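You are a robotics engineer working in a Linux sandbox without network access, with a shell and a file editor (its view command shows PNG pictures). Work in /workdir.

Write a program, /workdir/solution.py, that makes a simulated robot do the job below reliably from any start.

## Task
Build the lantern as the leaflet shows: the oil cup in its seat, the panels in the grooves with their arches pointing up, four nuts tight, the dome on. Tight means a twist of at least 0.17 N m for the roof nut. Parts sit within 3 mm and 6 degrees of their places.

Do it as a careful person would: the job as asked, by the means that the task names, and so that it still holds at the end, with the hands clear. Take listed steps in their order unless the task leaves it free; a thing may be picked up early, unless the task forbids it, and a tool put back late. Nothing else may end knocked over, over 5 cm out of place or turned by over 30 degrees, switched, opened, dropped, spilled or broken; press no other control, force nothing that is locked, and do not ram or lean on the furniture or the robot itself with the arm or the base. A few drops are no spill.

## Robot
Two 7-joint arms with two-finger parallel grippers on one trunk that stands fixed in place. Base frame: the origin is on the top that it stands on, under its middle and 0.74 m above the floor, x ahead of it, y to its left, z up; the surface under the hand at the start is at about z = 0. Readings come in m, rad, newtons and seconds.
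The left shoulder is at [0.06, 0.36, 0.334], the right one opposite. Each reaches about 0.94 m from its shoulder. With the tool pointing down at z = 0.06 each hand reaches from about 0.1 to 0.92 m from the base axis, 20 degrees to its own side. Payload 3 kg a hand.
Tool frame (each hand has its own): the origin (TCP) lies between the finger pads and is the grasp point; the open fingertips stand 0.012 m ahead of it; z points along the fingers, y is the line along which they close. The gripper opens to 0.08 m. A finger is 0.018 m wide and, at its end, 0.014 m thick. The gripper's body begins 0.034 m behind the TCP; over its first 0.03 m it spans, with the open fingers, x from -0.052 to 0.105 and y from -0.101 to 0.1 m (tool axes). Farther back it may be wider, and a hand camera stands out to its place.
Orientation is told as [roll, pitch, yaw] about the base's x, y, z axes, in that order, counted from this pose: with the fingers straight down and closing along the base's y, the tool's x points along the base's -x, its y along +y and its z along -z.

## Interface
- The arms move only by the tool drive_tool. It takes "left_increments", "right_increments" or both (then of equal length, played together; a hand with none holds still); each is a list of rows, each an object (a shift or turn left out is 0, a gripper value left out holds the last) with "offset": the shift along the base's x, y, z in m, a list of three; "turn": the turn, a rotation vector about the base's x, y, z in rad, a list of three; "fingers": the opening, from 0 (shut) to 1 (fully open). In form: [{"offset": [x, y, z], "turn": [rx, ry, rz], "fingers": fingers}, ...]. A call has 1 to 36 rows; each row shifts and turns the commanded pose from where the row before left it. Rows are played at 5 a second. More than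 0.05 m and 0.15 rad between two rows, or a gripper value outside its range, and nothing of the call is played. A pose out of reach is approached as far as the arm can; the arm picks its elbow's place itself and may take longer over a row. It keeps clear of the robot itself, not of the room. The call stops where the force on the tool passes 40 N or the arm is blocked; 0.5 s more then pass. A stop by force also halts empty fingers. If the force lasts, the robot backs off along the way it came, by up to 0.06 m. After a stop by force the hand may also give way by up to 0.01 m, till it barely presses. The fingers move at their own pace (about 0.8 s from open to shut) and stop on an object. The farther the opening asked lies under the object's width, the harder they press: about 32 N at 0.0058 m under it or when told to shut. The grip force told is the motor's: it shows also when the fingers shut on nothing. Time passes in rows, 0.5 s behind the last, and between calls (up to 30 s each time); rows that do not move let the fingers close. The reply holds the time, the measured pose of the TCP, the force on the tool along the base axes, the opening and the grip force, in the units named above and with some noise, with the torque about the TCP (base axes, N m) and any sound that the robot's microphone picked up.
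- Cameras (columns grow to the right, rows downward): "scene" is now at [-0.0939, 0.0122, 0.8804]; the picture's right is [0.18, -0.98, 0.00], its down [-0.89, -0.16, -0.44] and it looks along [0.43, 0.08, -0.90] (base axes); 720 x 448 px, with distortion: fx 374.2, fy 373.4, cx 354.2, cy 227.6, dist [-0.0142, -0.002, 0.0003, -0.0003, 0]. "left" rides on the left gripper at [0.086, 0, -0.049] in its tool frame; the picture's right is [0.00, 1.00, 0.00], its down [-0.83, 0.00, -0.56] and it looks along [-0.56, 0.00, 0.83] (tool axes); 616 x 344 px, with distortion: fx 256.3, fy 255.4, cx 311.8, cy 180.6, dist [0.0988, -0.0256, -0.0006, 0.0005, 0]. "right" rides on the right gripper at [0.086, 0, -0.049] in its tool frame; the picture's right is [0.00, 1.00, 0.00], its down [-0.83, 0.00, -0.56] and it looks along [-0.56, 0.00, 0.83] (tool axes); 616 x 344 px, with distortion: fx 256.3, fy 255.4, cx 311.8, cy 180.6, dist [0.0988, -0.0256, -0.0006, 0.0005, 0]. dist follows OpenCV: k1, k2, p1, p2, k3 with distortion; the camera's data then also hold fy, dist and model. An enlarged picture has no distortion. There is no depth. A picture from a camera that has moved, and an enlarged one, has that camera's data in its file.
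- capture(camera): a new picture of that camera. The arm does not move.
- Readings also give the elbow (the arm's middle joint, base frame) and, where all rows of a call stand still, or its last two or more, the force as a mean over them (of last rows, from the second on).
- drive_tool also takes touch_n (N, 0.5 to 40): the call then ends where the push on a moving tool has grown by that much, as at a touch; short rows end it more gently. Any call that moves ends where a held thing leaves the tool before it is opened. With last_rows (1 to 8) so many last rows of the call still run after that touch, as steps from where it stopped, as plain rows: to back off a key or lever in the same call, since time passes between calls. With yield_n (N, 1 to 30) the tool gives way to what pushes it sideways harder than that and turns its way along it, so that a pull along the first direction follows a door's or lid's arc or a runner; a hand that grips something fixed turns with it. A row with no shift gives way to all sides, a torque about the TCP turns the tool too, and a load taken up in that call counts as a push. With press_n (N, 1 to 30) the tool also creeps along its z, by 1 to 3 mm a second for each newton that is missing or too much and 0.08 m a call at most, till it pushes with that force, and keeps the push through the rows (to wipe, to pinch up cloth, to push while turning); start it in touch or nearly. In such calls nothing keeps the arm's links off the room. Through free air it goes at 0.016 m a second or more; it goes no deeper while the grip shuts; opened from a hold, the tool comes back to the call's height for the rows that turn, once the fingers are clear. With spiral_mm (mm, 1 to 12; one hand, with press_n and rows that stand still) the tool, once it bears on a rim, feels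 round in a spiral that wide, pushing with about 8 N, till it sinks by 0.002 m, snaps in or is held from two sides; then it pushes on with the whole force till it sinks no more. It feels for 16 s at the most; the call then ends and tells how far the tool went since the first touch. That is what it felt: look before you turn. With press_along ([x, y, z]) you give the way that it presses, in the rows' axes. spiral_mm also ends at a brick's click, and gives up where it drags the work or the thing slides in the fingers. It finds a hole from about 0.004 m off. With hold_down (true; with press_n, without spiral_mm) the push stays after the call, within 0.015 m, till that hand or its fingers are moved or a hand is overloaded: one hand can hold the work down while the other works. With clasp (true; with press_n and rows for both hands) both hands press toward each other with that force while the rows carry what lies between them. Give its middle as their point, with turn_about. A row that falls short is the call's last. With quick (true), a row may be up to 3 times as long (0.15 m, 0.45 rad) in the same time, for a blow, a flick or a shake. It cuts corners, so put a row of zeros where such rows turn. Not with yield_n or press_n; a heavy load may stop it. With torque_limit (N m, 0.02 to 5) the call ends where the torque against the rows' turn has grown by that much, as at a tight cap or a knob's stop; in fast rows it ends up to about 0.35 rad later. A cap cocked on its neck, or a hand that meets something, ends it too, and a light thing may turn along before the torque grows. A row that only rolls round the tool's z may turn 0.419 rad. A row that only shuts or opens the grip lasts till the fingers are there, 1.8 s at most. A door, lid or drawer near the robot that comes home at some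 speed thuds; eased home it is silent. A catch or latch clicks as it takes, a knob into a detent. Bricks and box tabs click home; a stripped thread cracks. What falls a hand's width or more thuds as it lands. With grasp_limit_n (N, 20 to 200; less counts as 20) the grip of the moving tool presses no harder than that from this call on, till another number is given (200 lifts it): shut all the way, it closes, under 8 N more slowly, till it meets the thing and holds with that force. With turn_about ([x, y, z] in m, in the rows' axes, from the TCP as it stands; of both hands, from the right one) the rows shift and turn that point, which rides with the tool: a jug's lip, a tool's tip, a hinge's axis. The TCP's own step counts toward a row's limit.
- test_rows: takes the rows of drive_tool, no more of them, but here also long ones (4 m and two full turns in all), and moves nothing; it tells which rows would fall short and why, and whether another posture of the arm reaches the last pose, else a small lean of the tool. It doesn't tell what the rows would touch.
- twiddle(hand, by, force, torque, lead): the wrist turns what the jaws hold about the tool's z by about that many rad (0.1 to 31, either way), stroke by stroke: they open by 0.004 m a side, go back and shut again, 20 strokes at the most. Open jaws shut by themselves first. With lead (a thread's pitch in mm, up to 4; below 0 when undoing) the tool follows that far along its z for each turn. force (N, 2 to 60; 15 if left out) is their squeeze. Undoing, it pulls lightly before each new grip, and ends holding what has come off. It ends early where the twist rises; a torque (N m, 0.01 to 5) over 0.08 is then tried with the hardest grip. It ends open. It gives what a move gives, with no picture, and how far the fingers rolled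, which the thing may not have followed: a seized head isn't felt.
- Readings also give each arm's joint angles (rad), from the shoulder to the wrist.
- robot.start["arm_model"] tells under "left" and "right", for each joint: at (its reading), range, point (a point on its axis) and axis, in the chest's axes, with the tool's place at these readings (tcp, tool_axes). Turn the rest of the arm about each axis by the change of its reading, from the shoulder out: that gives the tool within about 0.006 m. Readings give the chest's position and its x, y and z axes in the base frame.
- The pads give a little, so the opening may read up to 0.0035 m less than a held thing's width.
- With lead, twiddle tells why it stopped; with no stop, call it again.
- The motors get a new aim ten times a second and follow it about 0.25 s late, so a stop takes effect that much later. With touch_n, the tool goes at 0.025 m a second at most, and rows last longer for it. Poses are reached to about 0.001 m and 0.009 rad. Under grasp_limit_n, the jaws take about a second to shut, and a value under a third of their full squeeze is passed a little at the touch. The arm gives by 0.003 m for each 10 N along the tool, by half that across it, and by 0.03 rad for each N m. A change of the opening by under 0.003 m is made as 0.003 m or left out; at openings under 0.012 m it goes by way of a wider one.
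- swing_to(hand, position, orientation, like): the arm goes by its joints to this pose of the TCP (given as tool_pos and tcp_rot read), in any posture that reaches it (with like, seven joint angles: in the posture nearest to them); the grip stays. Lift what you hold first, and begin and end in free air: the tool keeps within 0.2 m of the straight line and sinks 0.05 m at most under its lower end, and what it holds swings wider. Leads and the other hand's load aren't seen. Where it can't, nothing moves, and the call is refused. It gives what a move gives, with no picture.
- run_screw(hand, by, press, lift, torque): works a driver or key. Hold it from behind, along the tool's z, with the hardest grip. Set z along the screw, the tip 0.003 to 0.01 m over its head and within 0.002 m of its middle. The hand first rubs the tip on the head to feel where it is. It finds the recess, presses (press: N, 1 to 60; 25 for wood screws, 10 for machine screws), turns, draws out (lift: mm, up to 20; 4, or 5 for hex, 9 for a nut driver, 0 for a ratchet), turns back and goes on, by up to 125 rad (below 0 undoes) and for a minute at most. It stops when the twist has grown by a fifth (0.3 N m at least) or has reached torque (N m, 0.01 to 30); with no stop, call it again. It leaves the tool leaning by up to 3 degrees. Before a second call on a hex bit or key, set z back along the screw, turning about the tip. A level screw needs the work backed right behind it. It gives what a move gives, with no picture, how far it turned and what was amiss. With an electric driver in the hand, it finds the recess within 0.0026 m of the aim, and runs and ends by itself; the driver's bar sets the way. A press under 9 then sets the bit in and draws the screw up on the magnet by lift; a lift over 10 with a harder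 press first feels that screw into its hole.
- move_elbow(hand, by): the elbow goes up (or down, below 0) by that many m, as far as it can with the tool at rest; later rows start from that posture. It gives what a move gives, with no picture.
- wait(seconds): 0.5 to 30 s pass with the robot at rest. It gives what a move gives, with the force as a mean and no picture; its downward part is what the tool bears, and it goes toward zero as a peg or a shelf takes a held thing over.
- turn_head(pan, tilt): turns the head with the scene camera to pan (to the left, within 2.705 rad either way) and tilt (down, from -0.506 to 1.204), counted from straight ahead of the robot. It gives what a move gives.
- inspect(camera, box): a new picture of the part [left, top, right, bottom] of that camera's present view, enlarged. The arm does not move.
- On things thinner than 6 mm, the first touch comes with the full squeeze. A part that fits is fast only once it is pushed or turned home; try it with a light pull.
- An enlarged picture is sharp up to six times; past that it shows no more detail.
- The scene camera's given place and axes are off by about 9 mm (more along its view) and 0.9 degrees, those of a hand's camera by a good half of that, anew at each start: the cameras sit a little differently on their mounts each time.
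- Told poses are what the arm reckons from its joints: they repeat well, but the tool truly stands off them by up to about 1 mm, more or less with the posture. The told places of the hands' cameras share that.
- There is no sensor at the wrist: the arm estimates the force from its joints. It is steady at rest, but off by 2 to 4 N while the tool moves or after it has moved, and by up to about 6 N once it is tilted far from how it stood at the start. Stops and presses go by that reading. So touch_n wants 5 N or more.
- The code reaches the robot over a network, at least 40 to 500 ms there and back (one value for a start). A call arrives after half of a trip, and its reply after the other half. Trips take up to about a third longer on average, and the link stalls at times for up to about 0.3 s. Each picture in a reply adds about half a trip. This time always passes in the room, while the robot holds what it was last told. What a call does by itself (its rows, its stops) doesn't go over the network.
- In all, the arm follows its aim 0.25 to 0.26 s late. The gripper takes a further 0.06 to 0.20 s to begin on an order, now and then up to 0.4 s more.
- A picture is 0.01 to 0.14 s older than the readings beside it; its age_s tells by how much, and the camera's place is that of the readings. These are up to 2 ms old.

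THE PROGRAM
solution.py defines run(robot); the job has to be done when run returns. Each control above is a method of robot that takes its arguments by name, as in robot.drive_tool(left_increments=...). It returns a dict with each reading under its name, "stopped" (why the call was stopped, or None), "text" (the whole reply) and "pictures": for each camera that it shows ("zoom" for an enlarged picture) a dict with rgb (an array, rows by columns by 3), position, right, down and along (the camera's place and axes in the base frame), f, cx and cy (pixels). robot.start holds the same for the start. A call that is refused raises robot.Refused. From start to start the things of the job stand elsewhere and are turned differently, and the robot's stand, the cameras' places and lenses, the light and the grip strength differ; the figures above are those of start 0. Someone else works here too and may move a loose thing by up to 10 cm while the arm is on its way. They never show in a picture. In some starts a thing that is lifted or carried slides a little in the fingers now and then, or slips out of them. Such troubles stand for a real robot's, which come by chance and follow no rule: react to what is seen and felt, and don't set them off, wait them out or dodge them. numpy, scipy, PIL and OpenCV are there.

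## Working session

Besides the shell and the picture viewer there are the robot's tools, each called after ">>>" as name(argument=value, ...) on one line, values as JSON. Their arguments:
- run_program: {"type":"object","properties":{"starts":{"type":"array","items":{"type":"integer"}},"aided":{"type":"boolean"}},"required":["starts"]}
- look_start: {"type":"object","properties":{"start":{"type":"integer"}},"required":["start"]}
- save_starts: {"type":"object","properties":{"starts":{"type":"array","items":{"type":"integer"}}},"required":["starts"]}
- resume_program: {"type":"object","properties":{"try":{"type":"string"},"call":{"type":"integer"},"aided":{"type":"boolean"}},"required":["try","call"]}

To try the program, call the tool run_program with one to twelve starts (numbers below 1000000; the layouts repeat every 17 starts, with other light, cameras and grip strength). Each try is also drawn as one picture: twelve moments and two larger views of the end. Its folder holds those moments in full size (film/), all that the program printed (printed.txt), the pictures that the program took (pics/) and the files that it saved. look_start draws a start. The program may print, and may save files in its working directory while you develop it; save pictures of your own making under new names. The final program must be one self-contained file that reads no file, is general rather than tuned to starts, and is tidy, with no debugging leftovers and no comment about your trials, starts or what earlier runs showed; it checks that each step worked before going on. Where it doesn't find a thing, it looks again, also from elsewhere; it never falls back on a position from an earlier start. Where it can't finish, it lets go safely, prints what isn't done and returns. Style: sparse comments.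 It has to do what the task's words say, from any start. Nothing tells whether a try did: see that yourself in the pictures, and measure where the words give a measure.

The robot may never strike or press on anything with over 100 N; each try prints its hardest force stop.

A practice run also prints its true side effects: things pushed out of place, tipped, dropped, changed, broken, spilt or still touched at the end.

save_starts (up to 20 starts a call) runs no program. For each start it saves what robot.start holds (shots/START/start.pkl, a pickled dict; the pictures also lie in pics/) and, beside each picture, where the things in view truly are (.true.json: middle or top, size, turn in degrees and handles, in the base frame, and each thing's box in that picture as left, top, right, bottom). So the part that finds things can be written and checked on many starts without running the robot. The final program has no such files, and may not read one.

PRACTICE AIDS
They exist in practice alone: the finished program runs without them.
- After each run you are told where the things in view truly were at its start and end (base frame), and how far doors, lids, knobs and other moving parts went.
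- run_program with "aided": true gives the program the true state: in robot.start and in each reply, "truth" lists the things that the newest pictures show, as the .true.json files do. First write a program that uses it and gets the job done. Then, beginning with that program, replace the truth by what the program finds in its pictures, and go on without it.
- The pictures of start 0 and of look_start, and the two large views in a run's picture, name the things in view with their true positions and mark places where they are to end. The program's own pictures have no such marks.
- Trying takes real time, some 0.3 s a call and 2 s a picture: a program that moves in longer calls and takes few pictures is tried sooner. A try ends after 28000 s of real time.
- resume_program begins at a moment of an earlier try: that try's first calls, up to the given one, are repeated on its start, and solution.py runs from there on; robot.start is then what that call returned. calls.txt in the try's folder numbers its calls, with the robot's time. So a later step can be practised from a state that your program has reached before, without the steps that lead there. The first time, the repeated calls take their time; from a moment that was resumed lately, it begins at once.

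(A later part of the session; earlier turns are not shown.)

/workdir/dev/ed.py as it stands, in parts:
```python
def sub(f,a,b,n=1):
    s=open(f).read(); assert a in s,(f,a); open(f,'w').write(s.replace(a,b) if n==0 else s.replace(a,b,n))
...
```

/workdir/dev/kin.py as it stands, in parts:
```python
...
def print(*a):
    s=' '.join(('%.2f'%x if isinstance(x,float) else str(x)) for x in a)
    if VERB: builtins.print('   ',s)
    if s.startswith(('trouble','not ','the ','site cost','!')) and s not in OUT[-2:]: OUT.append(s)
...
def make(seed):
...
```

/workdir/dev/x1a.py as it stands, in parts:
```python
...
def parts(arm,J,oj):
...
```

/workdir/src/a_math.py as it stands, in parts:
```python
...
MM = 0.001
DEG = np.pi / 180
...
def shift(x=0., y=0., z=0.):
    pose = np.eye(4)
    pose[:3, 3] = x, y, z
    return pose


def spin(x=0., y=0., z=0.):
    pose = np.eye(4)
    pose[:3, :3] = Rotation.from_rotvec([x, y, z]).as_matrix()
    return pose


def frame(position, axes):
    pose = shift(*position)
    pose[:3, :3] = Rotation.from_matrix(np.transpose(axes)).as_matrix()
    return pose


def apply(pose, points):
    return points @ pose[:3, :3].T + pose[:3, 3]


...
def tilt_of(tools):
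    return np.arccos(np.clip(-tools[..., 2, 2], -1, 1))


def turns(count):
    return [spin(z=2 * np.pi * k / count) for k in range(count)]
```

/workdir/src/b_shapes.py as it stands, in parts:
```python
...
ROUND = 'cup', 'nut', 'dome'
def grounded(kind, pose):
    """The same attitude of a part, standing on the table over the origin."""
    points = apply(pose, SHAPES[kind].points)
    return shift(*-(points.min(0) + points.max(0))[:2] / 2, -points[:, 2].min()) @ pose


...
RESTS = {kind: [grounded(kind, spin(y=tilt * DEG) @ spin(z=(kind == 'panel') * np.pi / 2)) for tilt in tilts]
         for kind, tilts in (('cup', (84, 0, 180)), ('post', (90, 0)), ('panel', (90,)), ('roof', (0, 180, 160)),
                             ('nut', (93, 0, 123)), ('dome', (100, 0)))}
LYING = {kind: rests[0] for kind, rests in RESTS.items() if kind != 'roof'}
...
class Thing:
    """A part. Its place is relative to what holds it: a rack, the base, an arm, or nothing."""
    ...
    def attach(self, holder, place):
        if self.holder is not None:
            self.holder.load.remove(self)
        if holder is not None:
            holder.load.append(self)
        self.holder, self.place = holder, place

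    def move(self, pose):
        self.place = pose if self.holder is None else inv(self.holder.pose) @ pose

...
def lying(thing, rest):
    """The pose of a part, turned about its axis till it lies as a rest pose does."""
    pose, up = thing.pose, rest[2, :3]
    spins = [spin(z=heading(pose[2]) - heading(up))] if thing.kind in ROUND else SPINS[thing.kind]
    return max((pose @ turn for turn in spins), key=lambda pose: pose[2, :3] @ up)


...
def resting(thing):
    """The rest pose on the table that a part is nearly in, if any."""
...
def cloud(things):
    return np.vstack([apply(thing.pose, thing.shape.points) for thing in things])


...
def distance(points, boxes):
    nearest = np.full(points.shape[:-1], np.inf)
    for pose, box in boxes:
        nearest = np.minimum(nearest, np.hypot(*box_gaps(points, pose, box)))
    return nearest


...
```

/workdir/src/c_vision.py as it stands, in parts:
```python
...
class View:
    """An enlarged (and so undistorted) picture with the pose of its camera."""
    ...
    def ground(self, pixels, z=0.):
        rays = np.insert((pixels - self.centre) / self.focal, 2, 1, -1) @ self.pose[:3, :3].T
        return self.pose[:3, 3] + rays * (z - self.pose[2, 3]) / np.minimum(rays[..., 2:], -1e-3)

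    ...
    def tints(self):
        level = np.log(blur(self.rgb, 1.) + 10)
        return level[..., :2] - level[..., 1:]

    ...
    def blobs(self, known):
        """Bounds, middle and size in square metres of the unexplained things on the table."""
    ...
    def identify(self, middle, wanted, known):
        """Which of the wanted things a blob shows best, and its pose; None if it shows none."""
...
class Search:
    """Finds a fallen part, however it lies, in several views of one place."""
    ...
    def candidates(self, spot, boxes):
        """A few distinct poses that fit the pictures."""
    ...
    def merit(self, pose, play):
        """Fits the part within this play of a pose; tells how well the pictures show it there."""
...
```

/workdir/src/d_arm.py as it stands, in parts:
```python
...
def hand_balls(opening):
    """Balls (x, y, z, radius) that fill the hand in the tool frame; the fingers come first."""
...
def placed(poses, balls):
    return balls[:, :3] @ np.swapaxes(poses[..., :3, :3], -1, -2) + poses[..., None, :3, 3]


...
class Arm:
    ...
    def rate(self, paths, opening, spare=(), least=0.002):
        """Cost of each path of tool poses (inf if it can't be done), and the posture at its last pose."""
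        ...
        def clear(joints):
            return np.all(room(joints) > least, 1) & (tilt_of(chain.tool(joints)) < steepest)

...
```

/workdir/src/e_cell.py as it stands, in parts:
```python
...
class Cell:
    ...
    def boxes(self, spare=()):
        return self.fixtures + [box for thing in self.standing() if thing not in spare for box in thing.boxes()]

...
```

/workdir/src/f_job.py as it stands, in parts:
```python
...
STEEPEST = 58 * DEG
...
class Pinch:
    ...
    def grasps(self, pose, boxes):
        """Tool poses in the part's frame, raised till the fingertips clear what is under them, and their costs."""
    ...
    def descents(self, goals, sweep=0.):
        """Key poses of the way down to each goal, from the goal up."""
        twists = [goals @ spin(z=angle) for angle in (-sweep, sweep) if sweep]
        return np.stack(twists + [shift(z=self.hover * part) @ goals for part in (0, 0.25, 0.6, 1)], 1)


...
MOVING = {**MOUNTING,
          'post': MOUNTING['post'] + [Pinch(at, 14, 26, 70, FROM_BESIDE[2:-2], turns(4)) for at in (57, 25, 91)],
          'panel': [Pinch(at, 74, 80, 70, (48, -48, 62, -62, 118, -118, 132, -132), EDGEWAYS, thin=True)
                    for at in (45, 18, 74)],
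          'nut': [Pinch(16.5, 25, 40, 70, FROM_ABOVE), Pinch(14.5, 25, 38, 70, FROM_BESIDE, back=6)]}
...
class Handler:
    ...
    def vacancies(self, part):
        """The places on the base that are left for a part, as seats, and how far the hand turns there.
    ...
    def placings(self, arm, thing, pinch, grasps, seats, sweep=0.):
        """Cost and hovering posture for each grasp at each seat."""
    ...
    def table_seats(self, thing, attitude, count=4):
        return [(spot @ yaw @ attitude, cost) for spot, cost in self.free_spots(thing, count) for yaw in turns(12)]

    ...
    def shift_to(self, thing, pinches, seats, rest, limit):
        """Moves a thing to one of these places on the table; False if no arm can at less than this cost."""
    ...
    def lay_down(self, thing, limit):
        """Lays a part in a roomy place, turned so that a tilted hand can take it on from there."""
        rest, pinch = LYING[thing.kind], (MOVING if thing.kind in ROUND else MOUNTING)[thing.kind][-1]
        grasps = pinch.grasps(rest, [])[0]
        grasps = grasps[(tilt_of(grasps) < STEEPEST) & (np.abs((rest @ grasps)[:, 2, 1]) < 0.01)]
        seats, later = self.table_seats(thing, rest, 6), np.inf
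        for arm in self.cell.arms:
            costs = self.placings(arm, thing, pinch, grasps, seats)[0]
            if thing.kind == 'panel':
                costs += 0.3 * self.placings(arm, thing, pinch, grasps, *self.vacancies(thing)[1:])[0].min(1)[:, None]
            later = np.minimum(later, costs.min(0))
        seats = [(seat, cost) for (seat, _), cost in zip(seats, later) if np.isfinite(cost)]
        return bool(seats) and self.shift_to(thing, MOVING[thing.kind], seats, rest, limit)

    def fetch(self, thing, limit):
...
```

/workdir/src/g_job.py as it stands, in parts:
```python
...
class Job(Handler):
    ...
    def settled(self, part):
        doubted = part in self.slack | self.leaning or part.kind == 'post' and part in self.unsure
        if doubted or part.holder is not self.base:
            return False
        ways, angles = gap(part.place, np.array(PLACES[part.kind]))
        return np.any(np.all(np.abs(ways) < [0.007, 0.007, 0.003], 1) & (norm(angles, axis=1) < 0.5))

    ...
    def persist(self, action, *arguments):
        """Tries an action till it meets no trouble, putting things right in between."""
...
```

```bash
cd /workdir && cat src/d_arm.py; cat dev/off.py; cat runs/056_start200/pics/215_zoom.json | head -c 900; echo; sed -n 150,250p runs/056_start200/calls.txt | cut -c1-90 | awk '{printf "%s | ", $0}' | cut -c1-3000
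```

```text
# ---------------------------------------------------------------- arms

REST = np.array([0, -0.75, 0, 2., 0, np.pi - 1.25, 0])
# The most that each joint turns in one swing.
PACES = np.array([1, 1, 1, 1.2, 1.2, 1.2, 3])


def hand_balls(opening):
    """Balls (x, y, z, radius) that fill the hand in the tool frame; the fingers come first."""
    half = opening / MM / 2
    balls = [(x, side * (half + out), z, r) for side in (-1, 1)
             for x, out, z, r in ((-2, 7, 4.5, 7.5), (2, 7, 4.5, 7.5), (0, 9, -8, 9), (0, 16, -24, 11))]
    balls += [(0, y, -53, 19) for y in range(-84, 85, 21)] + [(0, y, -76, 31) for y in range(-72, 73, 36)]
    balls += [(93, 0, -63, 14), (70, 0, -74, 20), (42, 0, -76, 22), (-37, 0, -61, 18)]
    return MM * np.array(balls)


def filling(thing):
    """Balls (x, y, z, radius) that fill a part in its own frame."""
    balls = []
    for x, y, _, low, high in thing.shape.bulk:
        half = np.array([x, y, (high - low) / 2])
        radius = np.clip(half.min(), 0.008, 0.015)
        spans = [np.linspace(-1, 1, 1 + int(np.ceil(h / 0.012))) * h for h in np.maximum(half - radius, 0)]
        balls += [(*at + [0, 0, (low + high) / 2], radius) for at in np.stack(np.meshgrid(*spans), -1).reshape(-1, 3)]
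    return np.array(balls)


def placed(poses, balls):
    return balls[:, :3] @ np.swapaxes(poses[..., :3, :3], -1, -2) + poses[..., None, :3, 3]


class Chain:
    """Kinematics of an arm, for many postures at once."""

    def __init__(self, model, chest):
        self.zero = np.array(model['at'])
        self.low, self.high = np.transpose(model['range'])
        self.points, self.axes = np.add(model['point'], chest), unit(np.array(model['axis']))
        self.tip = frame(np.add(model['tcp'], chest), model['tool_axes'])
        self.cross = np.cross(np.eye(3), self.axes[:, None])
        self.mirror = np.sign(self.axes[0, 2]) ** np.arange(1, 8)
        (_, shoulder, _, elbow, wrist, _, flange), a = self.points, self.axes * self.mirror[:, None]
        balls = [(0, shoulder + s * a[1], 0.062) for s in (-0.07, 0, 0.07)]
        balls += [(2, shoulder + s * a[2], 0.062) for s in (0.1, 0.18, 0.25)]
        balls += [(3, elbow + s * a[3], 0.06) for s in (-0.055, 0, 0.055)]
        balls += [(4, wrist - s * a[4] + t * a[5], r) for s, t, r in
                  ((0.3, 0, 0.062), (0.23, 0, 0.06), (0.15, 0.06, 0.045), (0.08, 0.075, 0.045), (0, 0.075, 0.055))]
        balls += [(5, wrist, 0.056)] + [(5, flange - s * a[6], 0.052) for s in (0.135, 0.09, 0.04)]
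        self.link = np.array([ball[0] for ball in balls])
        self.centres = np.array([[*ball[1], 1] for ball in balls])
        self.radii = np.array([ball[2] for ball in balls])

    def links(self, joints):
        angle = (joints - self.zero)[..., None, None]
        turn = np.eye(3) + np.sin(angle) * self.cross + (1 - np.cos(angle)) * (self.cross @ self.cross)
        links = np.tile(SAME, turn.shape[:-2] + (1, 1))
        links[..., :3, :3] = turn
        links[..., :3, 3] = self.points - (turn @ self.points[..., None])[..., 0]
        for k in range(1, 7):
            links[..., k, :, :] = links[..., k - 1, :, :] @ links[..., k, :, :]
        return links

    def tool(self, joints):
        return self.links(joints)[..., 6, :, :] @ self.tip

    def balls(self, joints):
        return (self.links(joints)[..., self.link, :3, :] @ self.centres[..., None])[..., 0]

    def jacobian(self, joints):
        links = self.links(joints)
        tool = links[:, 6] @ self.tip
        axes = (links[..., :3, :3] @ self.axes[..., None])[..., 0]
        points = (links[..., :3, :3] @ self.points[..., None])[..., 0] + links[..., :3, 3]
        return tool, np.concatenate([np.cross(axes, tool[:, None, :3, 3] - points), 0.3 * axes], 2).swapaxes(1, 2)

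    def solve(self, joints, goals, rounds=8):
        """The postures near the given ones that reach the goals, and whether they do."""
        for _ in range(rounds):
            tool, rates = self.jacobian(joints)
            way, turn = gap(tool, goals)
            error = np.c_[way, 0.3 * turn]
            across = rates.swapaxes(1, 2)
            step = (across @ np.linalg.solve(rates @ across + 2e-4 * np.eye(6), error[..., None]))[..., 0]
            step /= np.maximum(1, np.abs(step).max(1, keepdims=True) / 0.5)
            joints = np.clip(joints + step, self.low + 0.05, self.high - 0.05)
        return joints, norm(error, axis=1) < 5e-4

    def guesses(self, goals):
        """A rough posture for each goal, with the elbow swung at random."""
        joints = np.tile([0, 0.1, 0, 2.1, 0, 0.95, 0], (len(goals), 1))
        way = goals[:, :3, 3] - self.points[1]
        swing = RANDOM.normal(0, 0.8, len(goals))
        joints[:, 0], joints[:, 2] = np.arctan2(way[:, 1], way[:, 0]) + swing, -swing
        joints[:, [1, 4]] += RANDOM.normal(0, 0.4, (len(goals), 2))
        joints *= self.mirror
        tools = self.tool(joints)
        joints[:, 6] = self.mirror[6] * np.sum(gap(tools, goals)[1] * tools[:, :3, 2], 1)
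        middle = (self.low[6] + self.high[6]) / 2 + RANDOM.normal(0, 0.4, len(goals))
        joints[:, 6] = (joints[:, 6] - middle + np.pi) % (2 * np.pi) + middle - np.pi
        return np.clip(joints, self.low + 0.1, self.high - 0.1)


class Arm:
    """One arm with its hand and camera."""

    def __init__(self, name, cell):
        self.name, self.cell, self.load = name, cell, []
        self.chain = Chain(cell.readings['arm_model'][name], cell.readings['chest position'])
        self.wood, self.barred = np.zeros(2), []
        self.pinch, self.width, self.patience = None, 0., 0
        self.lens = cell.readings['pictures'][name]
        axes = [self.lens[axis] for axis in ('right', 'down', 'along')]
        self.eye = inv(self.pose) @ frame(self.lens['position'], axes)

    def reading(self, key):
        return np.array(self.cell.readings[f'{self.name}_{key}'])

    @property
    def pose(self):
        pose = shift(*self.reading('tool_pos'))
        pose[:3, :3] = Rotation.from_euler('xyz', self.reading('tcp_rot')).as_matrix()
        return pose @ FINGERS_DOWN

    @property
    def joints(self):
        return self.reading('joint angles')

    @property
    def opening(self):
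        return float(self.reading('opening'))

    def look(self, points=None, margin=0.01):
        """A picture enlarged round the points, or of the whole view."""
        size = np.array(self.lens['rgb'].shape[1::-1])
        low, high = np.zeros(2), size
        if points is not None:
            local = apply(inv(self.pose @ self.eye), points)
            depth = np.maximum(local[:, 2:], 0.02)
            flat = np.vstack([local[:, :2] - margin, local[:, :2] + margin]) / np.vstack([depth, depth])
            pixels = flat * self.lens['f'] + [self.lens['cx'], self.lens['cy']]
            low, high = np.clip([pixels.min(0), pixels.max(0)], 0, size)
            half = size / 2 * np.clip(np.max((high - low) / size), 1 / 6, 1)
            middle = np.clip((low + high) / 2, half, size - half)
            low, high = middle - half, middle + half
        box = [int(round(edge)) for edge in (*low, *high)]
        picture = self.cell.call('inspect', camera=self.name, box=box)['pictures']['zoom']
        view = View(picture, self.pose @ self.eye)
        view.wood = self.wood
        view.fingers = [Thing('finger', self.pose @ side @ shift(y=self.opening / 2)) for side in turns(2)]
        return view

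    def calibrate(self):
        """Finds how the camera sits on its mount from its view of the open fingers."""
        self.grip(0.08)
        edges = np.vstack([PAD_EDGES, PAD_EDGES * [1, -1, 1]])
        for _ in range(3):
            view = self.look(apply(self.pose, edges).reshape(-1, 3), 0.016)
            axes = frame(self.pose[:3, 3], view.pose[:3, :3].T)
            for spread in np.outer([1, 1 / 2, 1 / 3], [0.01, 0.01, 0.018, 0.03, 0.03, 0.03]):
                move, support = view.align(*view.dots(apply(self.pose, edges), 500), axes, spread)
                view.pose = inv(move) @ view.pose
            if support > 0.85:
                self.eye = inv(self.pose) @ view.pose
                return
        raise Trouble(f'the {self.name} camera does not show the fingers clearly')

    def drive(self, rows, **options):
        reply = self.cell.call('drive_tool', **{self.name + '_increments': rows}, **options)
        return reply['stopped']

    def grip(self, opening):
        self.drive([{'fingers': min(1., opening / 0.08)}])

    def go(self, goal, step=0.04, opening=None, touch=None):
        """Moves the tool straight to a pose. With touch, tells whether it met something first."""
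        way, turn = gap(self.pose, goal)
        count = int(np.clip(np.ceil(max(norm(way) / step, norm(turn) / 0.13)), 1, 36))
        rows = [{'offset': (way / count).tolist(), 'turn': (turn / count).tolist()} for _ in range(count)]
        if opening is not None:
            rows[0]['fingers'] = min(1., opening / 0.08)
        stopped = self.drive(rows, **({'touch_n': touch} if touch else {}))
        if stopped and touch and 'force' in stopped:
            return True
        way, turn = gap(self.pose, goal)
        if stopped or norm(way) > 0.007 or norm(turn) > 0.04:
            self.barred.append(goal)
            raise Trouble(stopped or f'the {self.name} hand fell short of its goal')
        return False

    def rise(self, height, **options):
        return self.go(shift(z=height) @ self.pose, **options)

    def swing(self, joints):
        """Goes to a posture by the joints; if that is refused, the tool is driven along the first part of the way."""
        pose = self.chain.tool(joints)
        angles = Rotation.from_matrix((pose @ FINGERS_DOWN)[:3, :3]).as_euler('xyz')
        for between in np.linspace(self.joints, joints, 4)[1:]:
            try:
                stopped = self.cell.call('swing_to', hand=self.name, position=pose[:3, 3].tolist(),
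                                         orientation=angles.tolist(), like=joints.tolist())['stopped']
            except Trouble:
                self.go(self.chain.tool(between))
                continue
            apart = norm(self.chain.balls(self.joints) - self.chain.balls(joints), axis=1).max()
            if stopped or apart > 0.06 or abs(self.joints[6] - joints[6]) > 1:
                raise Trouble(stopped or f'the {self.name} arm came to another posture than planned')
            return

    def room(self, joints, boxes, their_joints):
        """Clearances of the arm's balls from the room, from the other arm and from its own upper end."""
        chain, other, hand = self.chain, self.cell.other(self).chain, hand_balls(0.08)
        balls = np.concatenate([chain.balls(joints), placed(chain.tool(joints), hand)], -2)
        theirs = np.vstack([other.balls(their_joints), placed(other.tool(their_joints), hand)])
        radii, links, ends = np.r_[chain.radii, hand[:, 3]], slice(3, -len(hand)), slice(-len(hand) - 7, None)
        room = np.minimum(distance(balls[..., links, :], boxes), balls[..., links, 2]) - radii[links]
        apart = (cdist(balls.reshape(-1, 3), theirs) - radii).min(1).reshape(balls.shape[:-1]) - radii - 0.02
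        own = np.min([norm(balls[..., ends, :] - balls[..., [k], :], axis=-1) for k in range(6)], 0) - 0.062
        own = np.minimum(own, distance(balls[..., ends, :], self.cell.columns)) - radii[ends]
        return np.concatenate([room, apart, own], -1)

    def rate(self, paths, opening, spare=(), least=0.002):
        """Cost of each path of tool poses (inf if it can't be done), and the posture at its last pose."""
        if not len(paths):
            return np.zeros(0), np.zeros((0, 7))
        boxes, hand, chain = self.cell.boxes(spare), hand_balls(opening), self.chain
        spots = placed(paths, hand)
        room = np.minimum(distance(spots, boxes), spots[..., 2]) - hand[:, 3]
        room = np.minimum(room, distance(spots, self.cell.columns) - hand[:, 3] - 0.008)
        room[..., :8] += 0.004 * (spots[..., :8, 2] < 0.03) * (room[..., :8] > 0.002)
        cramped = 40 * np.maximum(0.015 - room.min((1, 2)), 0) + 300 * np.maximum(0.007 - room[..., 8:].min((1, 2)), 0)
        costs, postures = np.full(len(paths), np.inf), np.zeros((len(paths), 7))
        free = np.flatnonzero(room.min((1, 2)) > least)
        if not len(free):
            return costs, postures
        tries = int(np.clip(500 // len(free), 8, 60))
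        index = np.repeat(free, tries)
        joints = chain.solve(chain.guesses(paths[index, 0]), paths[index, 0], 14)[0]
        worst = np.zeros(len(index))
        for k in range(paths.shape[1]):
            joints, reached = chain.solve(joints, paths[index, k], 6)
            limit = np.minimum(joints - chain.low, chain.high - joints).min(1)
            clear = self.room(joints, boxes, REST).min(1)
            supple = np.linalg.svd(chain.jacobian(joints)[1], compute_uv=False)[:, -1]
            cost = (3 * np.maximum(0.35 - limit, 0) + 15 * np.maximum(0.06 - clear, 0)
                    + 20 * np.maximum(0.09 - supple, 0) + 0.05 * np.sum(joints[:, [2, 4]] ** 2, 1))
            fair = reached & (limit > 0.09) & (clear > 0.01) & (np.abs(joints[:, [2, 4]]).max(1) < 1.7)
            worst = np.maximum(worst, np.where(fair, cost, np.inf))
        worst += 0.03 * np.abs(joints - self.joints)[:, :6].max(1)
        best = np.arange(len(free)) * tries + worst.reshape(-1, tries).argmin(1)
        costs[free], postures[free] = worst[best] + cramped[free], joints[best]
        for pose in self.barred:
            apart = np.abs(paths - pose)
            costs += 3 * np.any((apart[..., 3].max(-1) < 0.04) & (apart[..., :3].max((-1, -2)) < 0.25), 1)
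        return costs, postures

    def route(self, start, goal):
        """The shortest chain of postures between which hand, load and arm stay clear and the tool nearly upright."""
        chain, boxes, ends = self.chain, self.cell.boxes(), np.array([start, goal])
        balls = np.vstack([hand_balls(self.opening)] + [np.c_[placed(thing.place, filling(thing)), filling(thing)[:, 3]]
                                                        for thing in self.load])

        def room(joints):
            spots = placed(chain.tool(joints), balls)
            return np.c_[np.minimum(distance(spots, boxes + self.cell.columns), spots[..., 2]) - balls[:, 3],
                         self.room(joints, boxes, self.cell.other(self).joints)]

        def clear(joints):
            return np.all(room(joints) > least, 1) & (tilt_of(chain.tool(joints)) < steepest)

        least, steepest = np.minimum(room(ends).min(0) - 0.004, 0.022), tilt_of(chain.tool(ends)).max() + 0.6
        over = np.vstack([chain.solve(ends, shift(z=up) @ chain.tool(ends))[0] for up in (0.05, 0.13)])
        others = over[2] + RANDOM.uniform(0, 1, (200, 1)) * (over[3] - over[2])
        others += RANDOM.uniform(0, 1, (200, 1)) ** 2 * (REST - others) * [1, 1, 1, 1, 1, 1, 0]
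        others += RANDOM.uniform(0, 0.4, (200, 1)) * RANDOM.normal(size=(200, 7))
        others = np.vstack([over, np.clip(others, chain.low + 0.15, chain.high - 0.15)])
        stops = np.vstack([ends, others[clear(others)]])
        lengths, checked = 0.4 + cdist(stops / PACES, stops / PACES), set()
        for _ in range(400):
            before = dijkstra(lengths, indices=1, return_predecessors=True)[1]
            path = [0]
            while path[-1] != 1 and before[0] >= 0:
                path.append(before[path[-1]])
            for a, b in set(zip(path, path[1:])) - checked:
                if clear(np.linspace(stops[a], stops[b], 2 + int(np.abs(stops[b] - stops[a]).max() / 0.04))).all():
                    checked.add((a, b))
                else:
                    lengths[a, b] = lengths[b, a] = np.inf
            if before[0] >= 0 and checked >= set(zip(path, path[1:])):
                return stops[path]
        raise Trouble(f'no clear way for the {self.name} arm')

    def travel(self, goal):
        """Swings to a posture by a clear route."""
        if np.abs(goal - self.joints).max() > 0.02:
            stops = self.route(self.joints, goal)
            for a, b in zip(stops, stops[1:]):
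                for joints in np.linspace(a, b, int(np.ceil(np.max(np.abs(b - a) / PACES))) + 1)[1:]:
                    self.swing(joints)

    def park(self, roll=None):
        self.travel(np.r_[REST[:6], np.clip(self.joints[6], -2.5, 1) if roll is None else roll])
import os; os.environ['OMP_NUM_THREADS']=os.environ['OPENBLAS_NUM_THREADS']='1'
exec(open('/workdir/dev/lib.py').read())
os.chdir('/tmp'); exec(open('/workdir/dev/debug.py').read()); import builtins; print=builtins.print; os.chdir('/workdir')
def offline(run,call,last=True):
    L=[l for l in open(run+'/states.txt') if l.startswith('%d '%call)]; l=L[-1 if last else 0]
    class R: start=pickle.load(open('/workdir/shots/0/start.pkl','rb'))
    from numpy import array,float64
    job=_load(R,eval(l.split(' ',1)[1],{'np':np,'array':np.array}),call)
    for a in job.cell.arms: job.cell.readings[a.name+'_joint angles']=REST
    return job
{"position": [0.5657, 0.1646, 0.2761], "right": [-0.4993, -0.8664, -0.001], "down": [-0.7193, 0.4139, 0.5579], "along": [-0.483, 0.2793, -0.8299], "f": 548.1, "cx": 307.7, "cy": 171.1, "age_s": 0.037}
150 249.3 s swing_to | 151 249.5 s inspect | 152 252.6 s swing_to | 153 252.9 s inspect | 154 255.8 s swing_to | 155 258.3 s swing_to | 156 258.5 s inspect | 157 261.8 s swing_to | 158 262.0 s inspect | 159 265.3 s swing_to | 160 265.5 s inspect | 161 290.3 s swing_to | 162 292.9 s swing_to | 163 295.9 s swing_to | 164 297.5 s drive_tool | 165 301.0 s drive_tool | 166 305.8 s drive_tool | 167 306.9 s drive_tool | 168 308.6 s drive_tool | 169 310.3 s drive_tool | 170 312.0 s drive_tool | 171 314.3 s swing_to | 172 314.5 s inspect | 173 315.6 s swing_to | 174 320.0 s swing_to | 175 320.2 s inspect | 176 321.3 s swing_to | 177 324.3 s swing_to | 178 324.4 s inspect | 179 327.6 s swing_to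 | 180 327.8 s inspect | 181 330.9 s swing_to | 182 333.7 s swing_to | 183 333.9 s inspect | 184 337.2 s swing_to | 185 337.4 s inspect | 186 340.8 s swing_to | 187 341.0 s inspect | 188 367.7 s swing_to | 189 369.7 s swing_to | 190 372.7 s swing_to | 191 374.3 s drive_tool | 192 377.4 s drive_tool | 193 382.1 s drive_tool | 194 383.7 s drive_tool | 195 385.4 s drive_tool | 196 387.1 s drive_tool | 197 388.0 s drive_tool | 198 390.7 s swing_to | 199 390.9 s inspect | 200 392.0 s swing_to | 201 396.4 s swing_to | 202 396.6 s inspect | 203 397.7 s swing_to | 204 400.7 s swing_to | 205 400.9 s inspect | 206 404.1 s swing_to | 207 404.3 s inspect | 208 407.0 s swing_to | 209 409.8 s swing_to | 210 410.0 s inspect | 211 413.9 s swing_to | 212 414.1 s inspect | 213 417.5 s swing_to | 214 417.8 s inspect | 215 442.2 s swing_to | 216 444.3 s swing_to | 217 446.1 s swing_to | 218 447.8 s swing_to | 219 449.4 s drive_tool | 220 452.5 s drive_tool | 221 457.2 s drive_tool | 222 458.8 s drive_tool | 223 460.6 s drive_tool | 224 462.1 s drive_tool | 225 463.0 s drive_tool | 226 466.4 s swing_to | 227 466.7 s inspect | 228 467.8 s swing_to | 229 472.2 s swing_to | 230 472.4 s inspect | 231 473.6 s swing_to | 232 476.6 s swing_to | 233 476.9 s inspect | 234 480.0 s swing_to | 235 480.3 s inspect | 236 485.6 s swing_to | 237 485.8 s inspect | 238 488.8 s swing_to | 239 489.0 s inspect | 240 494.1 s swing_to | 241 494.2 s inspect | 242 519.6 s swing_to | 243 521.2 s drive_tool | 244 524.3 s drive_tool | 245 529.0 s drive_tool | 246 530.1 s drive_tool | 247 531.9 s drive_tool | 248 533.4 s drive_tool | 249 534.2 s drive_tool | 250 536.6 s swing_to | 
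```

```bash
cd /workdir && cat dev/lib.py | head -30 && cat > /tmp/cup.py <<'E'
exec(open('/workdir/dev/lib.py').read())
import json,cv2
np.set_printoptions(precision=3,suppress=True)
def view(run,n,wood=None):
    p=json.load(open(f'{run}/pics/{n:03d}_zoom.json')); p['rgb']=cv2.imread(f'{run}/pics/{n:03d}_zoom.png')[...,::-1].copy()
    v=View(p,frame(p['position'],[p[a] for a in('right','down','along')]))
    v.wood=np.median(v.tints().reshape(-1,2),0); return v
run='runs/056_start200'
for ids in ((185,187,189),(215,217,219),(245,247,249),(505,507,509)):
    vs=[view(run,n) for n in ids]
    base=Thing('base')
    v=vs[0]
    bl=list(v.blobs([]))
    f=v.identify(bl[0][1],[base],[])
    known=[]
    if f: base.move(f[1]); known=[base]
    cup=Thing('cup')
    spot=v.ground(v.size/2,0.02)
    s=Search(vs,cup,known)
    out=[]
    for pose in s.candidates(spot,[b for k in known for b in k.boxes()]):
        m=s.merit(pose,0.002); out.append((m,cup.pose))
    out.sort(key=lambda e:-e[0])
    print(ids,'base',base.pose[:3,3])
    for m,p in out[:4]: print('  ',round(m,2),p[:3,3],'tilt',round(np.degrees(np.arccos(p[2,2]))), 'low',apply(p,cup.shape.points)[:,2].min().round(4))
E
python3 /tmp/cup.py
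```

```text
import glob,pickle,sys,time
for f in sorted(glob.glob('/workdir/src/*.py')): exec(compile(open(f).read(),f,'exec'))
np.set_printoptions(precision=2,suppress=True,linewidth=170)
def paint(v,P,k=2,col=(255,0,0),im=None,gamma=.75):
    if im is None: im=cv2.resize((255*(v.rgb/255)**gamma).astype(np.uint8),None,fx=k,fy=k,interpolation=cv2.INTER_CUBIC)
    for u in v.project(P):
        if np.all(np.abs(u)<5000): cv2.circle(im,tuple(((u+.5)*k*16-8).astype(int)),12,col,-1,cv2.LINE_AA,4)
    return im
def sheet(ims,cols,f='/workdir/v/a.png'):
    h=max(i.shape[0] for i in ims); w=max(i.shape[1] for i in ims)
    ims=[np.pad(i,((0,h-i.shape[0]),(0,w-i.shape[1]),(0,0))) for i in ims]; ims+=[ims[0]*0]*(-len(ims)%cols)
    cv2.imwrite(f,np.vstack([np.hstack(ims[i:i+cols]) for i in range(0,len(ims),cols)])[...,::-1])
def six(M): return np.r_[M[:3,3],Rotation.from_matrix(M[:3,:3]).as_rotvec()]
def M6(x): return shift(*x[:3])@spin(*x[3:])
def tool_of(pic): 
    T=np.eye(4); T[:3,3],T[:3,:3]=pic['pose']; return T
KIND={'lantern base':'base','oil cup':'cup','lantern roof':'roof','lantern dome':'dome','roof nut':'nut','grooved post':'post','pierced panel':'panel','post rack':'post rack','panel rack':'panel rack'}
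def true_things(truth):
    out=[]; by={}
    for t in truth: by.setdefault(t['name'],[]).append(t)
    for n,L in by.items():
        k=KIND.get(n)
        if k in('post','panel'):
            if len(L)==4: out.append(Thing(k+' rack',shift(*np.mean([t['centre'] for t in L],0)[:2])@spin(z=L[0]['yaw']*DEG)))
        elif k and 'rack' not in k:
            for t in L:
                T=shift(*t['centre'][:2])@spin(z=t['yaw']*DEG)
                out.append(Thing(k,T@shift(-.0167,0,.0132)@spin(y=93*DEG) if k=='nut' else T))
    return out
def all_truth(V):
(185, 187, 189) base [ 0.362  0.18  -0.   ]
   0.84 [0.399 0.218 0.024] tilt 104 low -0.0018
   0.84 [0.399 0.218 0.024] tilt 103 low -0.0015
   0.84 [0.399 0.218 0.024] tilt 104 low -0.0017
   0.83 [0.399 0.218 0.024] tilt 104 low -0.0015
(215, 217, 219) base [ 0.36   0.177 -0.   ]
   0.96 [0.422 0.25  0.025] tilt 178 low -0.002
   0.94 [0.423 0.249 0.025] tilt 177 low -0.0023
   0.93 [0.422 0.25  0.026] tilt 178 low -0.0016
   0.93 [0.422 0.25  0.026] tilt 177 low -0.0018
(245, 247, 249) base [ 0.361  0.177 -0.   ]
   0.92 [0.426 0.251 0.026] tilt 177 low -0.0018
   0.92 [0.426 0.251 0.026] tilt 177 low -0.0018
   0.92 [0.426 0.251 0.026] tilt 177 low -0.0018
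   0.92 [0.426 0.251 0.025] tilt 177 low -0.0019
(505, 507, 509) base [ 0.362  0.183 -0.   ]
   0.95 [0.461 0.146 0.027] tilt 178 low -0.0001
   0.95 [0.461 0.146 0.027] tilt 178 low -0.0002
   0.95 [0.461 0.146 0.027] tilt 178 low -0.0003
   0.95 [0.461 0.146 0.027] tilt 178 low -0.0001
```

```bash
cd /workdir && sed -n 1,200p dev/kin.py | cut -c1-220
```

```text
# kinematic harness: python3 dev/kin.py [-v] seeds   (seed<17: real layout; else a shuffled one)
import os; os.environ['OMP_NUM_THREADS']=os.environ['OPENBLAS_NUM_THREADS']='1'
exec(open('/workdir/dev/lib.py').read())
import builtins,traceback
S=pickle.load(open('/workdir/dev/layouts.pkl','rb')); VERB='-v' in sys.argv; OUT=[]
def print(*a):
    s=' '.join(('%.2f'%x if isinstance(x,float) else str(x)) for x in a)
    if VERB: builtins.print('   ',s)
    if s.startswith(('trouble','not ','the ','site cost','!')) and s not in OUT[-2:]: OUT.append(s)
class Fake:
    class Refused(Exception): pass
    def __init__(s,n): s.start=pickle.load(open('/workdir/shots/%d/start.pkl'%n,'rb')); s.n=0
    def put(s,arm,j,op=None):
        T=arm.chain.tool(j); r={arm.name+'_joint angles':j.tolist(),arm.name+'_tool_pos':T[:3,3].tolist(),arm.name+'_tcp_rot':Rotation.from_matrix((T@FINGERS_DOWN)[:3,:3]).as_euler('xyz').tolist(),'stopped':None}
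        if op is not None: r[arm.name+'_opening']=op
        s.n+=1; return r
    def swing_to(s,hand,position,orientation,like): return s.put(s.job.cell.arms[hand=='right'],np.array(like))
    def twiddle(s,**k): return {'stopped':'twist'}
    def drive_tool(s,left_increments=None,right_increments=None,**k):
        c=s.job.cell; arm=c.arms[left_increments is None]; T=arm.pose; j=arm.joints; op=arm.opening
        for row in left_increments or right_increments:
            if norm(row.get('offset',[0]))>.05 or norm(row.get('turn',[0]))>.419: raise s.Refused('long row')
            R=spin(*row.get('turn',[0,0,0])); T=T.copy(); T[:3,:3]=R[:3,:3]@T[:3,:3]; T[:3,3]+=row.get('offset',[0,0,0])
            if 'fingers' in row: op=max(row['fingers']*.08,s.width if row['fingers']==0 else 0)
            j=arm.chain.solve(j[None],T[None],12)[0][0]
            b=hand_balls(op); sp=placed(arm.chain.tool(j),b); d=(np.minimum(distance(sp,c.boxes([s.target])),sp[:,2])-b[:,3])
            col=(distance(sp,c.columns)-b[:,3]).min(); a=arm.room(j,c.boxes(),c.other(arm).joints).min()
            if d[8:].min()<-.001 or d[:8].min()<-.004 or a<0 or col<0: print('!clash %s %s hand %.0f finger %.0f arm %.0f col %.0f'%(s.target.kind,sys._getframe(4).f_code.co_name,d[8:].min()/MM,d[:8].min()/MM,a/MM,col/MM
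        return s.put(arm,j,op)
Arm.look=lambda s,*a,**k:None
for n in('locate','measure_held','sight','verify','check_posts'): setattr(Job,n,lambda s,*a:None)
Job.refine=lambda s,*a:1; find_grooves=lambda *a:False
Job.check_panels=lambda s:setattr(s,'panels_checked',True)
turn_right_way=lambda *a:False
def _seek(s,p): s.cell.missing.remove(p); p.move(shift(*p.pose[:2,3])@grounded(p.kind,p.pose)); p.move(p.pose if resting(p) is None else resting(p))
Job.seek=_seek
def wrap(name,pre):
    f=getattr(Job,name)
    def g(s,*a,**k): pre(s,*a); return f(s,*a,**k)
    setattr(Job,name,g)
def _ap(s,t,plan):
    r=s.cell.robot; r.target=t; r.width=plan.pinch.width or .025
    print('approach',t.kind,plan.arm.name,plan.cost,'tilt %.0f'%(tilt_of(t.pose@plan.grasp)/DEG),t.pose[:3,3])
    if plan.cost>(3.5 if upright(t) else 5.5): print('!dear',t.kind,plan.cost)
wrap('approach',lambda s,t,p:(_ap(s,t,p),p.pinch is ANYHOW and print('!anyhow'))); wrap('rake',lambda s,t:print('!rake',t.kind,t.pose[:3,3])); wrap('drag',lambda s,p,w:print('!drag',(w[:2]*100).round()))
wrap('set_down',lambda s,a,t,seats,*r:(t.kind!='nut' or upright(t) or seats[0][0][2,2]<.5) and print('!moved',t.kind,t.pose[:2,3]))
_tr=Arm.travel
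def travel(s,goal):
    try: _tr(s,goal)
    except Trouble:
        pickle.dump((s.name,s.joints,goal,[(t.kind,t.place) for t in s.load],s.opening,s.cell.boxes(),s.cell.other(s).joints),open('/tmp/way%d.pkl'%(time.time()%1e5),'wb')); raise
Arm.travel=travel
def make(seed):
    global RANDOM; RANDOM=np.random.default_rng(seed)
    n=seed%17; d=S[n]; r=Fake(n); job=r.job=Job(r); c=job.cell; E=c.arms+[job.base]+job.racks+job.parts
    for t,(h,p) in zip(E[2:],d['things']): t.attach(None if h is None else E[h],np.array(p))
    c.things=[E[k] for k in d['listed']]; c.far,c.left,c.right=d['edges']; c.leaflet=[Thing('leaflet',np.array(p)) for p in d['leaflet']]
    c.fixtures=[(np.array(p),tuple(b)) for p,b in d['fix']]; c.fixtures[2:4]=[(shift(-0.01), (0.06, 0.05, 0.05, 0, 0.9)), (SAME, (0.07, 0.07, 0.07, 0, 0.03))]
    for a in c.arms: c.readings.update(r.put(a,REST,.08))
    rg=np.random.default_rng(seed)
    if seed>=17:
        for t in c.things*2:
            b=t.pose
            for _ in range(50):
                w=rg.normal(size=2); w*=rg.uniform(0,.07)/norm(w); t.move(shift(*w)@shift(*b[:2,3])@spin(z=rg.uniform(-3,3)*(.05 if t.load else 1))@shift(*-b[:2,3])@b)
                P=placed(t.pose,filling(t))
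                if distance(P,c.boxes(t.family())).min()>.035 and distance(P,c.columns).min()>.03 and .14<t.pose[0,3]<.6: break
            else: t.move(b)
    return job,rg
def go(seed):
    job,rg=make(seed); t=time.time(); OUT.clear()
    try: job.make_ready(); job.build(); job.leave()
    except Trouble as e: print('not finished:',e)
    except Exception: builtins.print(traceback.format_exc())
    builtins.print(seed,'OK' if all(map(job.settled,job.parts)) else 'FAIL','%ds'%(time.time()-t),job.cell.robot.n,' | '.join(OUT)[:700],flush=True)
if __name__=='__main__' and 'kin.py' in sys.argv[0]:
    import multiprocessing as mp
    seeds=[k for a in sys.argv[1:] if a!='-v' for k in (range(*map(int,a.split(':'))) if ':' in a else [int(a)])]
    with mp.Pool(2) as p: p.map(go,seeds,1)
```

```bash
cd /workdir && ls dev && cat > /tmp/flip.py <<'E'
import sys; sys.argv=['x','-v']
exec(open('/workdir/dev/kin.py').read())
job,rg=make(13)
cup=job.parts[0]
print('base',job.base.pose[:3,3])
cup.move(shift(0.42,0.25)@RESTS['cup'][2])
print(cup.pose, resting(cup))
rest=LYING['cup']; print(rest)
pinch=MOVING['cup'][-1]
g,e=pinch.grasps(cup.pose,job.cell.boxes([cup])); print(len(g), np.unique((tilt_of(cup.pose@g)/DEG).round()), np.unique((tilt_of(g)/DEG).round()))
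g=pinch.grasps(rest,[])[0]; print(len(g),np.unique((tilt_of(g)/DEG).round()))
print(job.lay_down(cup,np.inf))
E
python3 /tmp/flip.py 2>&1 | tail -30
```

```text
b1.py
bench.py
c1.py
c2.py
core0.py
d1.py
d2.py
debug.py
e1.py
e2.py
e3.py
e4.py
e5.py
e6.py
e7.py
ed.py
f1.py
f2.py
faults.py
fix2.npy
g1.py
g2.py
h1.py
h2.py
k1.py
k2.py
kin.py
layouts.pkl
lean.py
lib.py
m1.py
m1b.py
m2.py
map.py
marks_ds.py
n1.py
n2.py
n3.py
o1.py
off.py
p1.py
p2.py
pads.npy
q1.py
q2.py
q3.py
q4.py
q5.py
q6.py
r1.py
r2.py
roofgrips.py
s1.py
s2.py
s3.py
s4.py
s5.py
s6.py
slides.py
st.py
sv.py
tr.py
vis0.py
x1.py
x1a.py
x1b.py
x1c.py
x1rows.pkl
x2.py
x3.py
x4.py
x5.py
z1.py
    base [0.36 0.18 0.  ]
    [[-1.    0.    0.    0.42]
 [ 0.    1.    0.    0.25]
 [-0.    0.   -1.    0.03]
 [ 0.    0.    0.    1.  ]] [[-1.    0.    0.    0.42]
 [ 0.    1.    0.    0.25]
 [-0.    0.   -1.    0.03]
 [ 0.    0.    0.    1.  ]]
    [[ 0.1   0.    0.99 -0.01]
 [ 0.    1.    0.    0.  ]
 [-0.99  0.    0.1   0.02]
 [ 0.    0.    0.    1.  ]]
    64 [42. 56.] [124. 138.]
    42 [ 44.  62.  78.  93. 108. 124. 138.]
    False
```

```bash
cd /workdir && cp -r src src_old11 && cat dev/ed.py && cat > /tmp/e.py <<'E'
exec(open('/workdir/dev/ed.py').read())
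sub(F,"""        return bool(seats) and self.shift_to(thing, MOVING[thing.kind], seats, rest, limit)
""","""        poses = [thing.pose]
        if thing.kind in ROUND:
            poses = thing.pose @ turns(8) if thing.pose[2, 2] < -0.95 else [lying(thing, rest)]
        for pose in poses:
            thing.move(pose)
            if seats and self.shift_to(thing, MOVING[thing.kind], seats, rest, limit):
                return True
        return False
""")
E
python3 /tmp/e.py; python3 /tmp/flip.py 2>&1 | tail -5
cat > dev/drops.py <<'E'
# python3 dev/drops.py kind tilt a:b  - kinematic test of a part lying at random places
exec(open('/workdir/dev/kin.py').read().split("if __name__")[0])
KINDN,TILT=sys.argv[1],float(sys.argv[2])
def one(seed):
    job,rg=make(seed%17); rg=np.random.default_rng(seed); c=job.cell; OUT.clear(); t=time.time()
    if seed%17 in(1,14): return None
    part=[p for p in job.parts if p.kind==KINDN][-1 if KINDN!='nut' else 0]
    for p in job.parts[:job.parts.index(part)]:
        p.attach(job.base,job.vacancies(p)[0][0]); job.done.add(p)
        if p in c.things: c.things.remove(p)
    job.panels_checked=True
    home=part.pose[:3,3]; part.attach(None,part.pose); c.things+=[part]*(part not in c.things)
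    for _ in range(500):
        u=rg.uniform(0,1); spot=(u*home+(1-u)*job.base.pose[:3,3])[:2]+rg.normal(0,.05,2)
        part.move(shift(*spot)@spin(z=rg.uniform(-3.2,3.2))@grounded(KINDN,spin(y=TILT*DEG)@spin(z=rg.uniform(-3,3) if KINDN in ROUND else (KINDN=='panel')*np.pi/2)))
        if distance(cloud([part]),c.boxes([part])+c.columns).min()>.003: break
    if resting(part) is not None: part.move(resting(part))
    start=part.pose[:3,3]; room=distance(cloud([part]),c.boxes([part])).min(); n=0
    try:
        while not job.settled(part) and n<6 and not any('rake' in o for o in OUT): job.persist(job.mount,part); n+=1
    except Trouble as e: print('not finished:',e)
    builtins.print(seed,'OK' if job.settled(part) else 'FAIL',n,'%ds'%(time.time()-t),start[:2],'room %.0f'%(room/MM),' | '.join(o for o in OUT if 'moved' not in o and 'dear' not in o)[:150],flush=True)
import multiprocessing as mp
with mp.Pool(2) as p: p.map(one,range(*map(int,sys.argv[3].split(':'))),1)
E
time python3 dev/drops.py cup 180 0:24
```

```text
def sub(f,a,b,n=1):
    s=open(f).read(); assert a in s,(f,a); open(f,'w').write(s.replace(a,b) if n==0 else s.replace(a,b,n))
def between(f,a,b,new):
    s=open(f).read(); i=s.index(a); j=s.index(b,i) if b else len(s); open(f,'w').write(s[:i]+new+s[j:])
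A,B,C,D,E,F,G=['/workdir/src/'+n+'.py' for n in 'a_math b_shapes c_vision d_arm e_cell f_job g_job'.split()]
 [-0.99  0.    0.1   0.02]
 [ 0.    0.    0.    1.  ]]
    64 [42. 56.] [124. 138.]
    42 [ 44.  62.  78.  93. 108. 124. 138.]
    False
0 FAIL 3 13s [ 0.47 -0.19] room 4 !anyhow | !rake cup [ 0.47 -0.19  0.03]
4 FAIL 2 10s [ 0.31 -0.02] room 4 !rake cup [ 0.31 -0.02  0.03]
6 FAIL 2 13s [ 0.35 -0.01] room 7 !rake cup [ 0.35 -0.01  0.03]
5 FAIL 2 20s [ 0.16 -0.11] room 64 !rake cup [ 0.16 -0.11  0.03]
7 FAIL 2 12s [ 0.45 -0.37] room 22 !rake cup [ 0.45 -0.37  0.03]
8 FAIL 3 19s [ 0.23 -0.2 ] room 11 !rake cup [ 0.23 -0.2   0.03]
10 FAIL 2 19s [0.17 0.03] room 50 !rake cup [0.17 0.03 0.03]
11 FAIL 2 31s [ 0.3  -0.09] room 65 !rake cup [ 0.3  -0.09  0.03]
13 FAIL 2 13s [0.31 0.27] room 16 !rake cup [0.31 0.27 0.03]
16 FAIL 2 17s [ 0.41 -0.02] room 17 !rake cup [ 0.41 -0.02  0.03]
15 FAIL 3 43s [ 0.3  -0.09] room 48 !rake cup [ 0.3  -0.09  0.03]
20 FAIL 3 30s [ 0.28 -0.25] room 16 !anyhow | !rake cup [ 0.28 -0.25  0.03]
23 FAIL 2 11s [0.44 0.  ] room 16 !rake cup [0.44 0.   0.03]multiprocessing.pool.RemoteTraceback: 
"""
Traceback (most recent call last):
  File "/workdir/dev/drops.py", line 20, in one
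    while not job.settled(part) and n<6 and not any('rake' in o for o in OUT): job.persist(job.mount,part); n+=1
                                                                               ~~~~~~~~~~~^^^^^^^^^^^^^^^^
  File "/workdir/src/g_job.py", line 482, in persist
    return action(*arguments)
  File "/workdir/src/g_job.py", line 351, in mount
    return self.free(part)
           ~~~~~~~~~^^^^^^
  File "/workdir/src/g_job.py", line 366, in free
    if not (self.make_room(part) or self.clear_round(part) or not part.holder and self.rake(part)):
                                                                                  ~~~~~~~~~^^^^^^
  File "<string>", line 39, in g
  File "/workdir/src/f_job.py", line 406, in rake
    arm.go(shift(z=0.02) @ tools[costs.argmin()], opening=0)
    ~~~~~~^^^^^^^^^^^^^^^^^^^^^^^^^^^^^^^^^^^^^^^^^^^^^^^^^^
  File "/workdir/src/d_arm.py", line 184, in go
    stopped = self.drive(rows, **({'touch_n': touch} if touch else {}))
  File "/workdir/src/d_arm.py", line 171, in drive
    reply = self.cell.call('drive_tool', **{self.name + '_increments': rows}, **options)
  File "/workdir/src/e_cell.py", line 23, in call
    reply = getattr(self.robot, name)(**arguments)
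  File "<string>", line 24, in drive_tool
AttributeError: 'Fake' object has no attribute 'width'
"""

The above exception was the direct cause of the following exception:

Traceback (most recent call last):
  File "/workdir/dev/drops.py", line 24, in <module>
    with mp.Pool(2) as p: p.map(one,range(*map(int,sys.argv[3].split(':'))),1)
                          ~~~~~^^^^^^^^^^^^^^^^^^^^^^^^^^^^^^^^^^^^^^^^^^^^^^^
AttributeError: 'Fake' object has no attribute 'width'

real	2m44.002s
user	5m11.383s
sys	0m1.755s
```

```bash
cd /workdir && sed -i 's/s.n=0$/s.n=0; s.width=0; s.target=Thing("cup")/' dev/kin.py && cat > /tmp/flip.py <<'E'
import sys; sys.argv=['x','-v']
exec(open('/workdir/dev/kin.py').read())
job,rg=make(13)
cup=job.parts[0]
cup.move(shift(0.45,0.0)@RESTS['cup'][2])
rest=LYING['cup']
pinch=MOVING['cup'][-1]
g,e=pinch.grasps(cup.pose,job.cell.boxes([cup]))
for arm in job.cell.arms:
    c,_=arm.rate(pinch.descents(cup.pose@g),pinch.opening,[cup])
    for k in range(len(g)):
        T=cup.pose@g[k]
        if abs(T[1,1])>.99:
            seats=job.table_seats(cup,rest,6)
            l=job.placings(arm,cup,pinch,g[k:k+1],seats)[0]
            sp=placed(rest@g[k],hand_balls(pinch.opening)); low=(sp[:,2]-hand_balls(pinch.opening)[:,3])
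            print(arm.name,'lean %.0f'%(tilt_of(g[k])/DEG),'pick tilt %.0f'%(tilt_of(T)/DEG),'x_z %.2f'%T[2,0],c[k],'seat tilt %.0f'%(tilt_of(rest@g[k])/DEG),l.min(),'tcp',g[k][:3,3]/MM,'low',low[:8].min()/MM,low[8:].min()/MM)
g=pinch.grasps(rest,[])[0]
g=g[(tilt_of(g) < STEEPEST) & (np.abs((rest @ g)[:, 2, 1]) < 0.01)]
for arm in job.cell.arms: print(len(g),job.placings(arm,cup,pinch,g,seats)[0].min(1))
E
python3 /tmp/flip.py 2>&1 | tail -30
```

```text
    left lean 124 pick tilt 56 x_z -0.83 inf seat tilt 152 inf tcp [0.   0.   9.73] low -13.95 -99.96
    left lean 124 pick tilt 56 x_z -0.83 inf seat tilt 40 1.54 tcp [0.   0.   9.73] low 6.01 23.19
    left lean 124 pick tilt 56 x_z 0.83 inf seat tilt 40 inf tcp [0.   0.   9.73] low 6.01 -7.28
    left lean 124 pick tilt 56 x_z 0.83 inf seat tilt 152 inf tcp [0.   0.   9.73] low -13.95 -79.86
    left lean 138 pick tilt 42 x_z -0.67 inf seat tilt 138 inf tcp [0.   0.   8.96] low -10.67 -104.89
    left lean 138 pick tilt 42 x_z -0.67 inf seat tilt 54 2.46 tcp [0.   0.   8.96] low 6.40 6.08
    left lean 138 pick tilt 42 x_z 0.67 inf seat tilt 54 inf tcp [0.   0.   8.96] low 6.40 -34.05
    left lean 138 pick tilt 42 x_z 0.67 inf seat tilt 138 inf tcp [0.   0.   8.96] low -10.67 -69.93
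    right lean 124 pick tilt 56 x_z -0.83 inf seat tilt 152 inf tcp [0.   0.   9.73] low -13.95 -99.96
    right lean 124 pick tilt 56 x_z -0.83 inf seat tilt 40 1.53 tcp [0.   0.   9.73] low 6.01 23.19
    right lean 124 pick tilt 56 x_z 0.83 inf seat tilt 40 inf tcp [0.   0.   9.73] low 6.01 -7.28
    right lean 124 pick tilt 56 x_z 0.83 inf seat tilt 152 inf tcp [0.   0.   9.73] low -13.95 -79.86
    right lean 138 pick tilt 42 x_z -0.67 inf seat tilt 138 inf tcp [0.   0.   8.96] low -10.67 -104.89
    right lean 138 pick tilt 42 x_z -0.67 inf seat tilt 54 2.48 tcp [0.   0.   8.96] low 6.40 6.08
    right lean 138 pick tilt 42 x_z 0.67 inf seat tilt 54 inf tcp [0.   0.   8.96] low 6.40 -34.05
    right lean 138 pick tilt 42 x_z 0.67 inf seat tilt 138 inf tcp [0.   0.   8.96] low -10.67 -69.93
    2 [ inf 1.49]
    2 [ inf 1.49]
```

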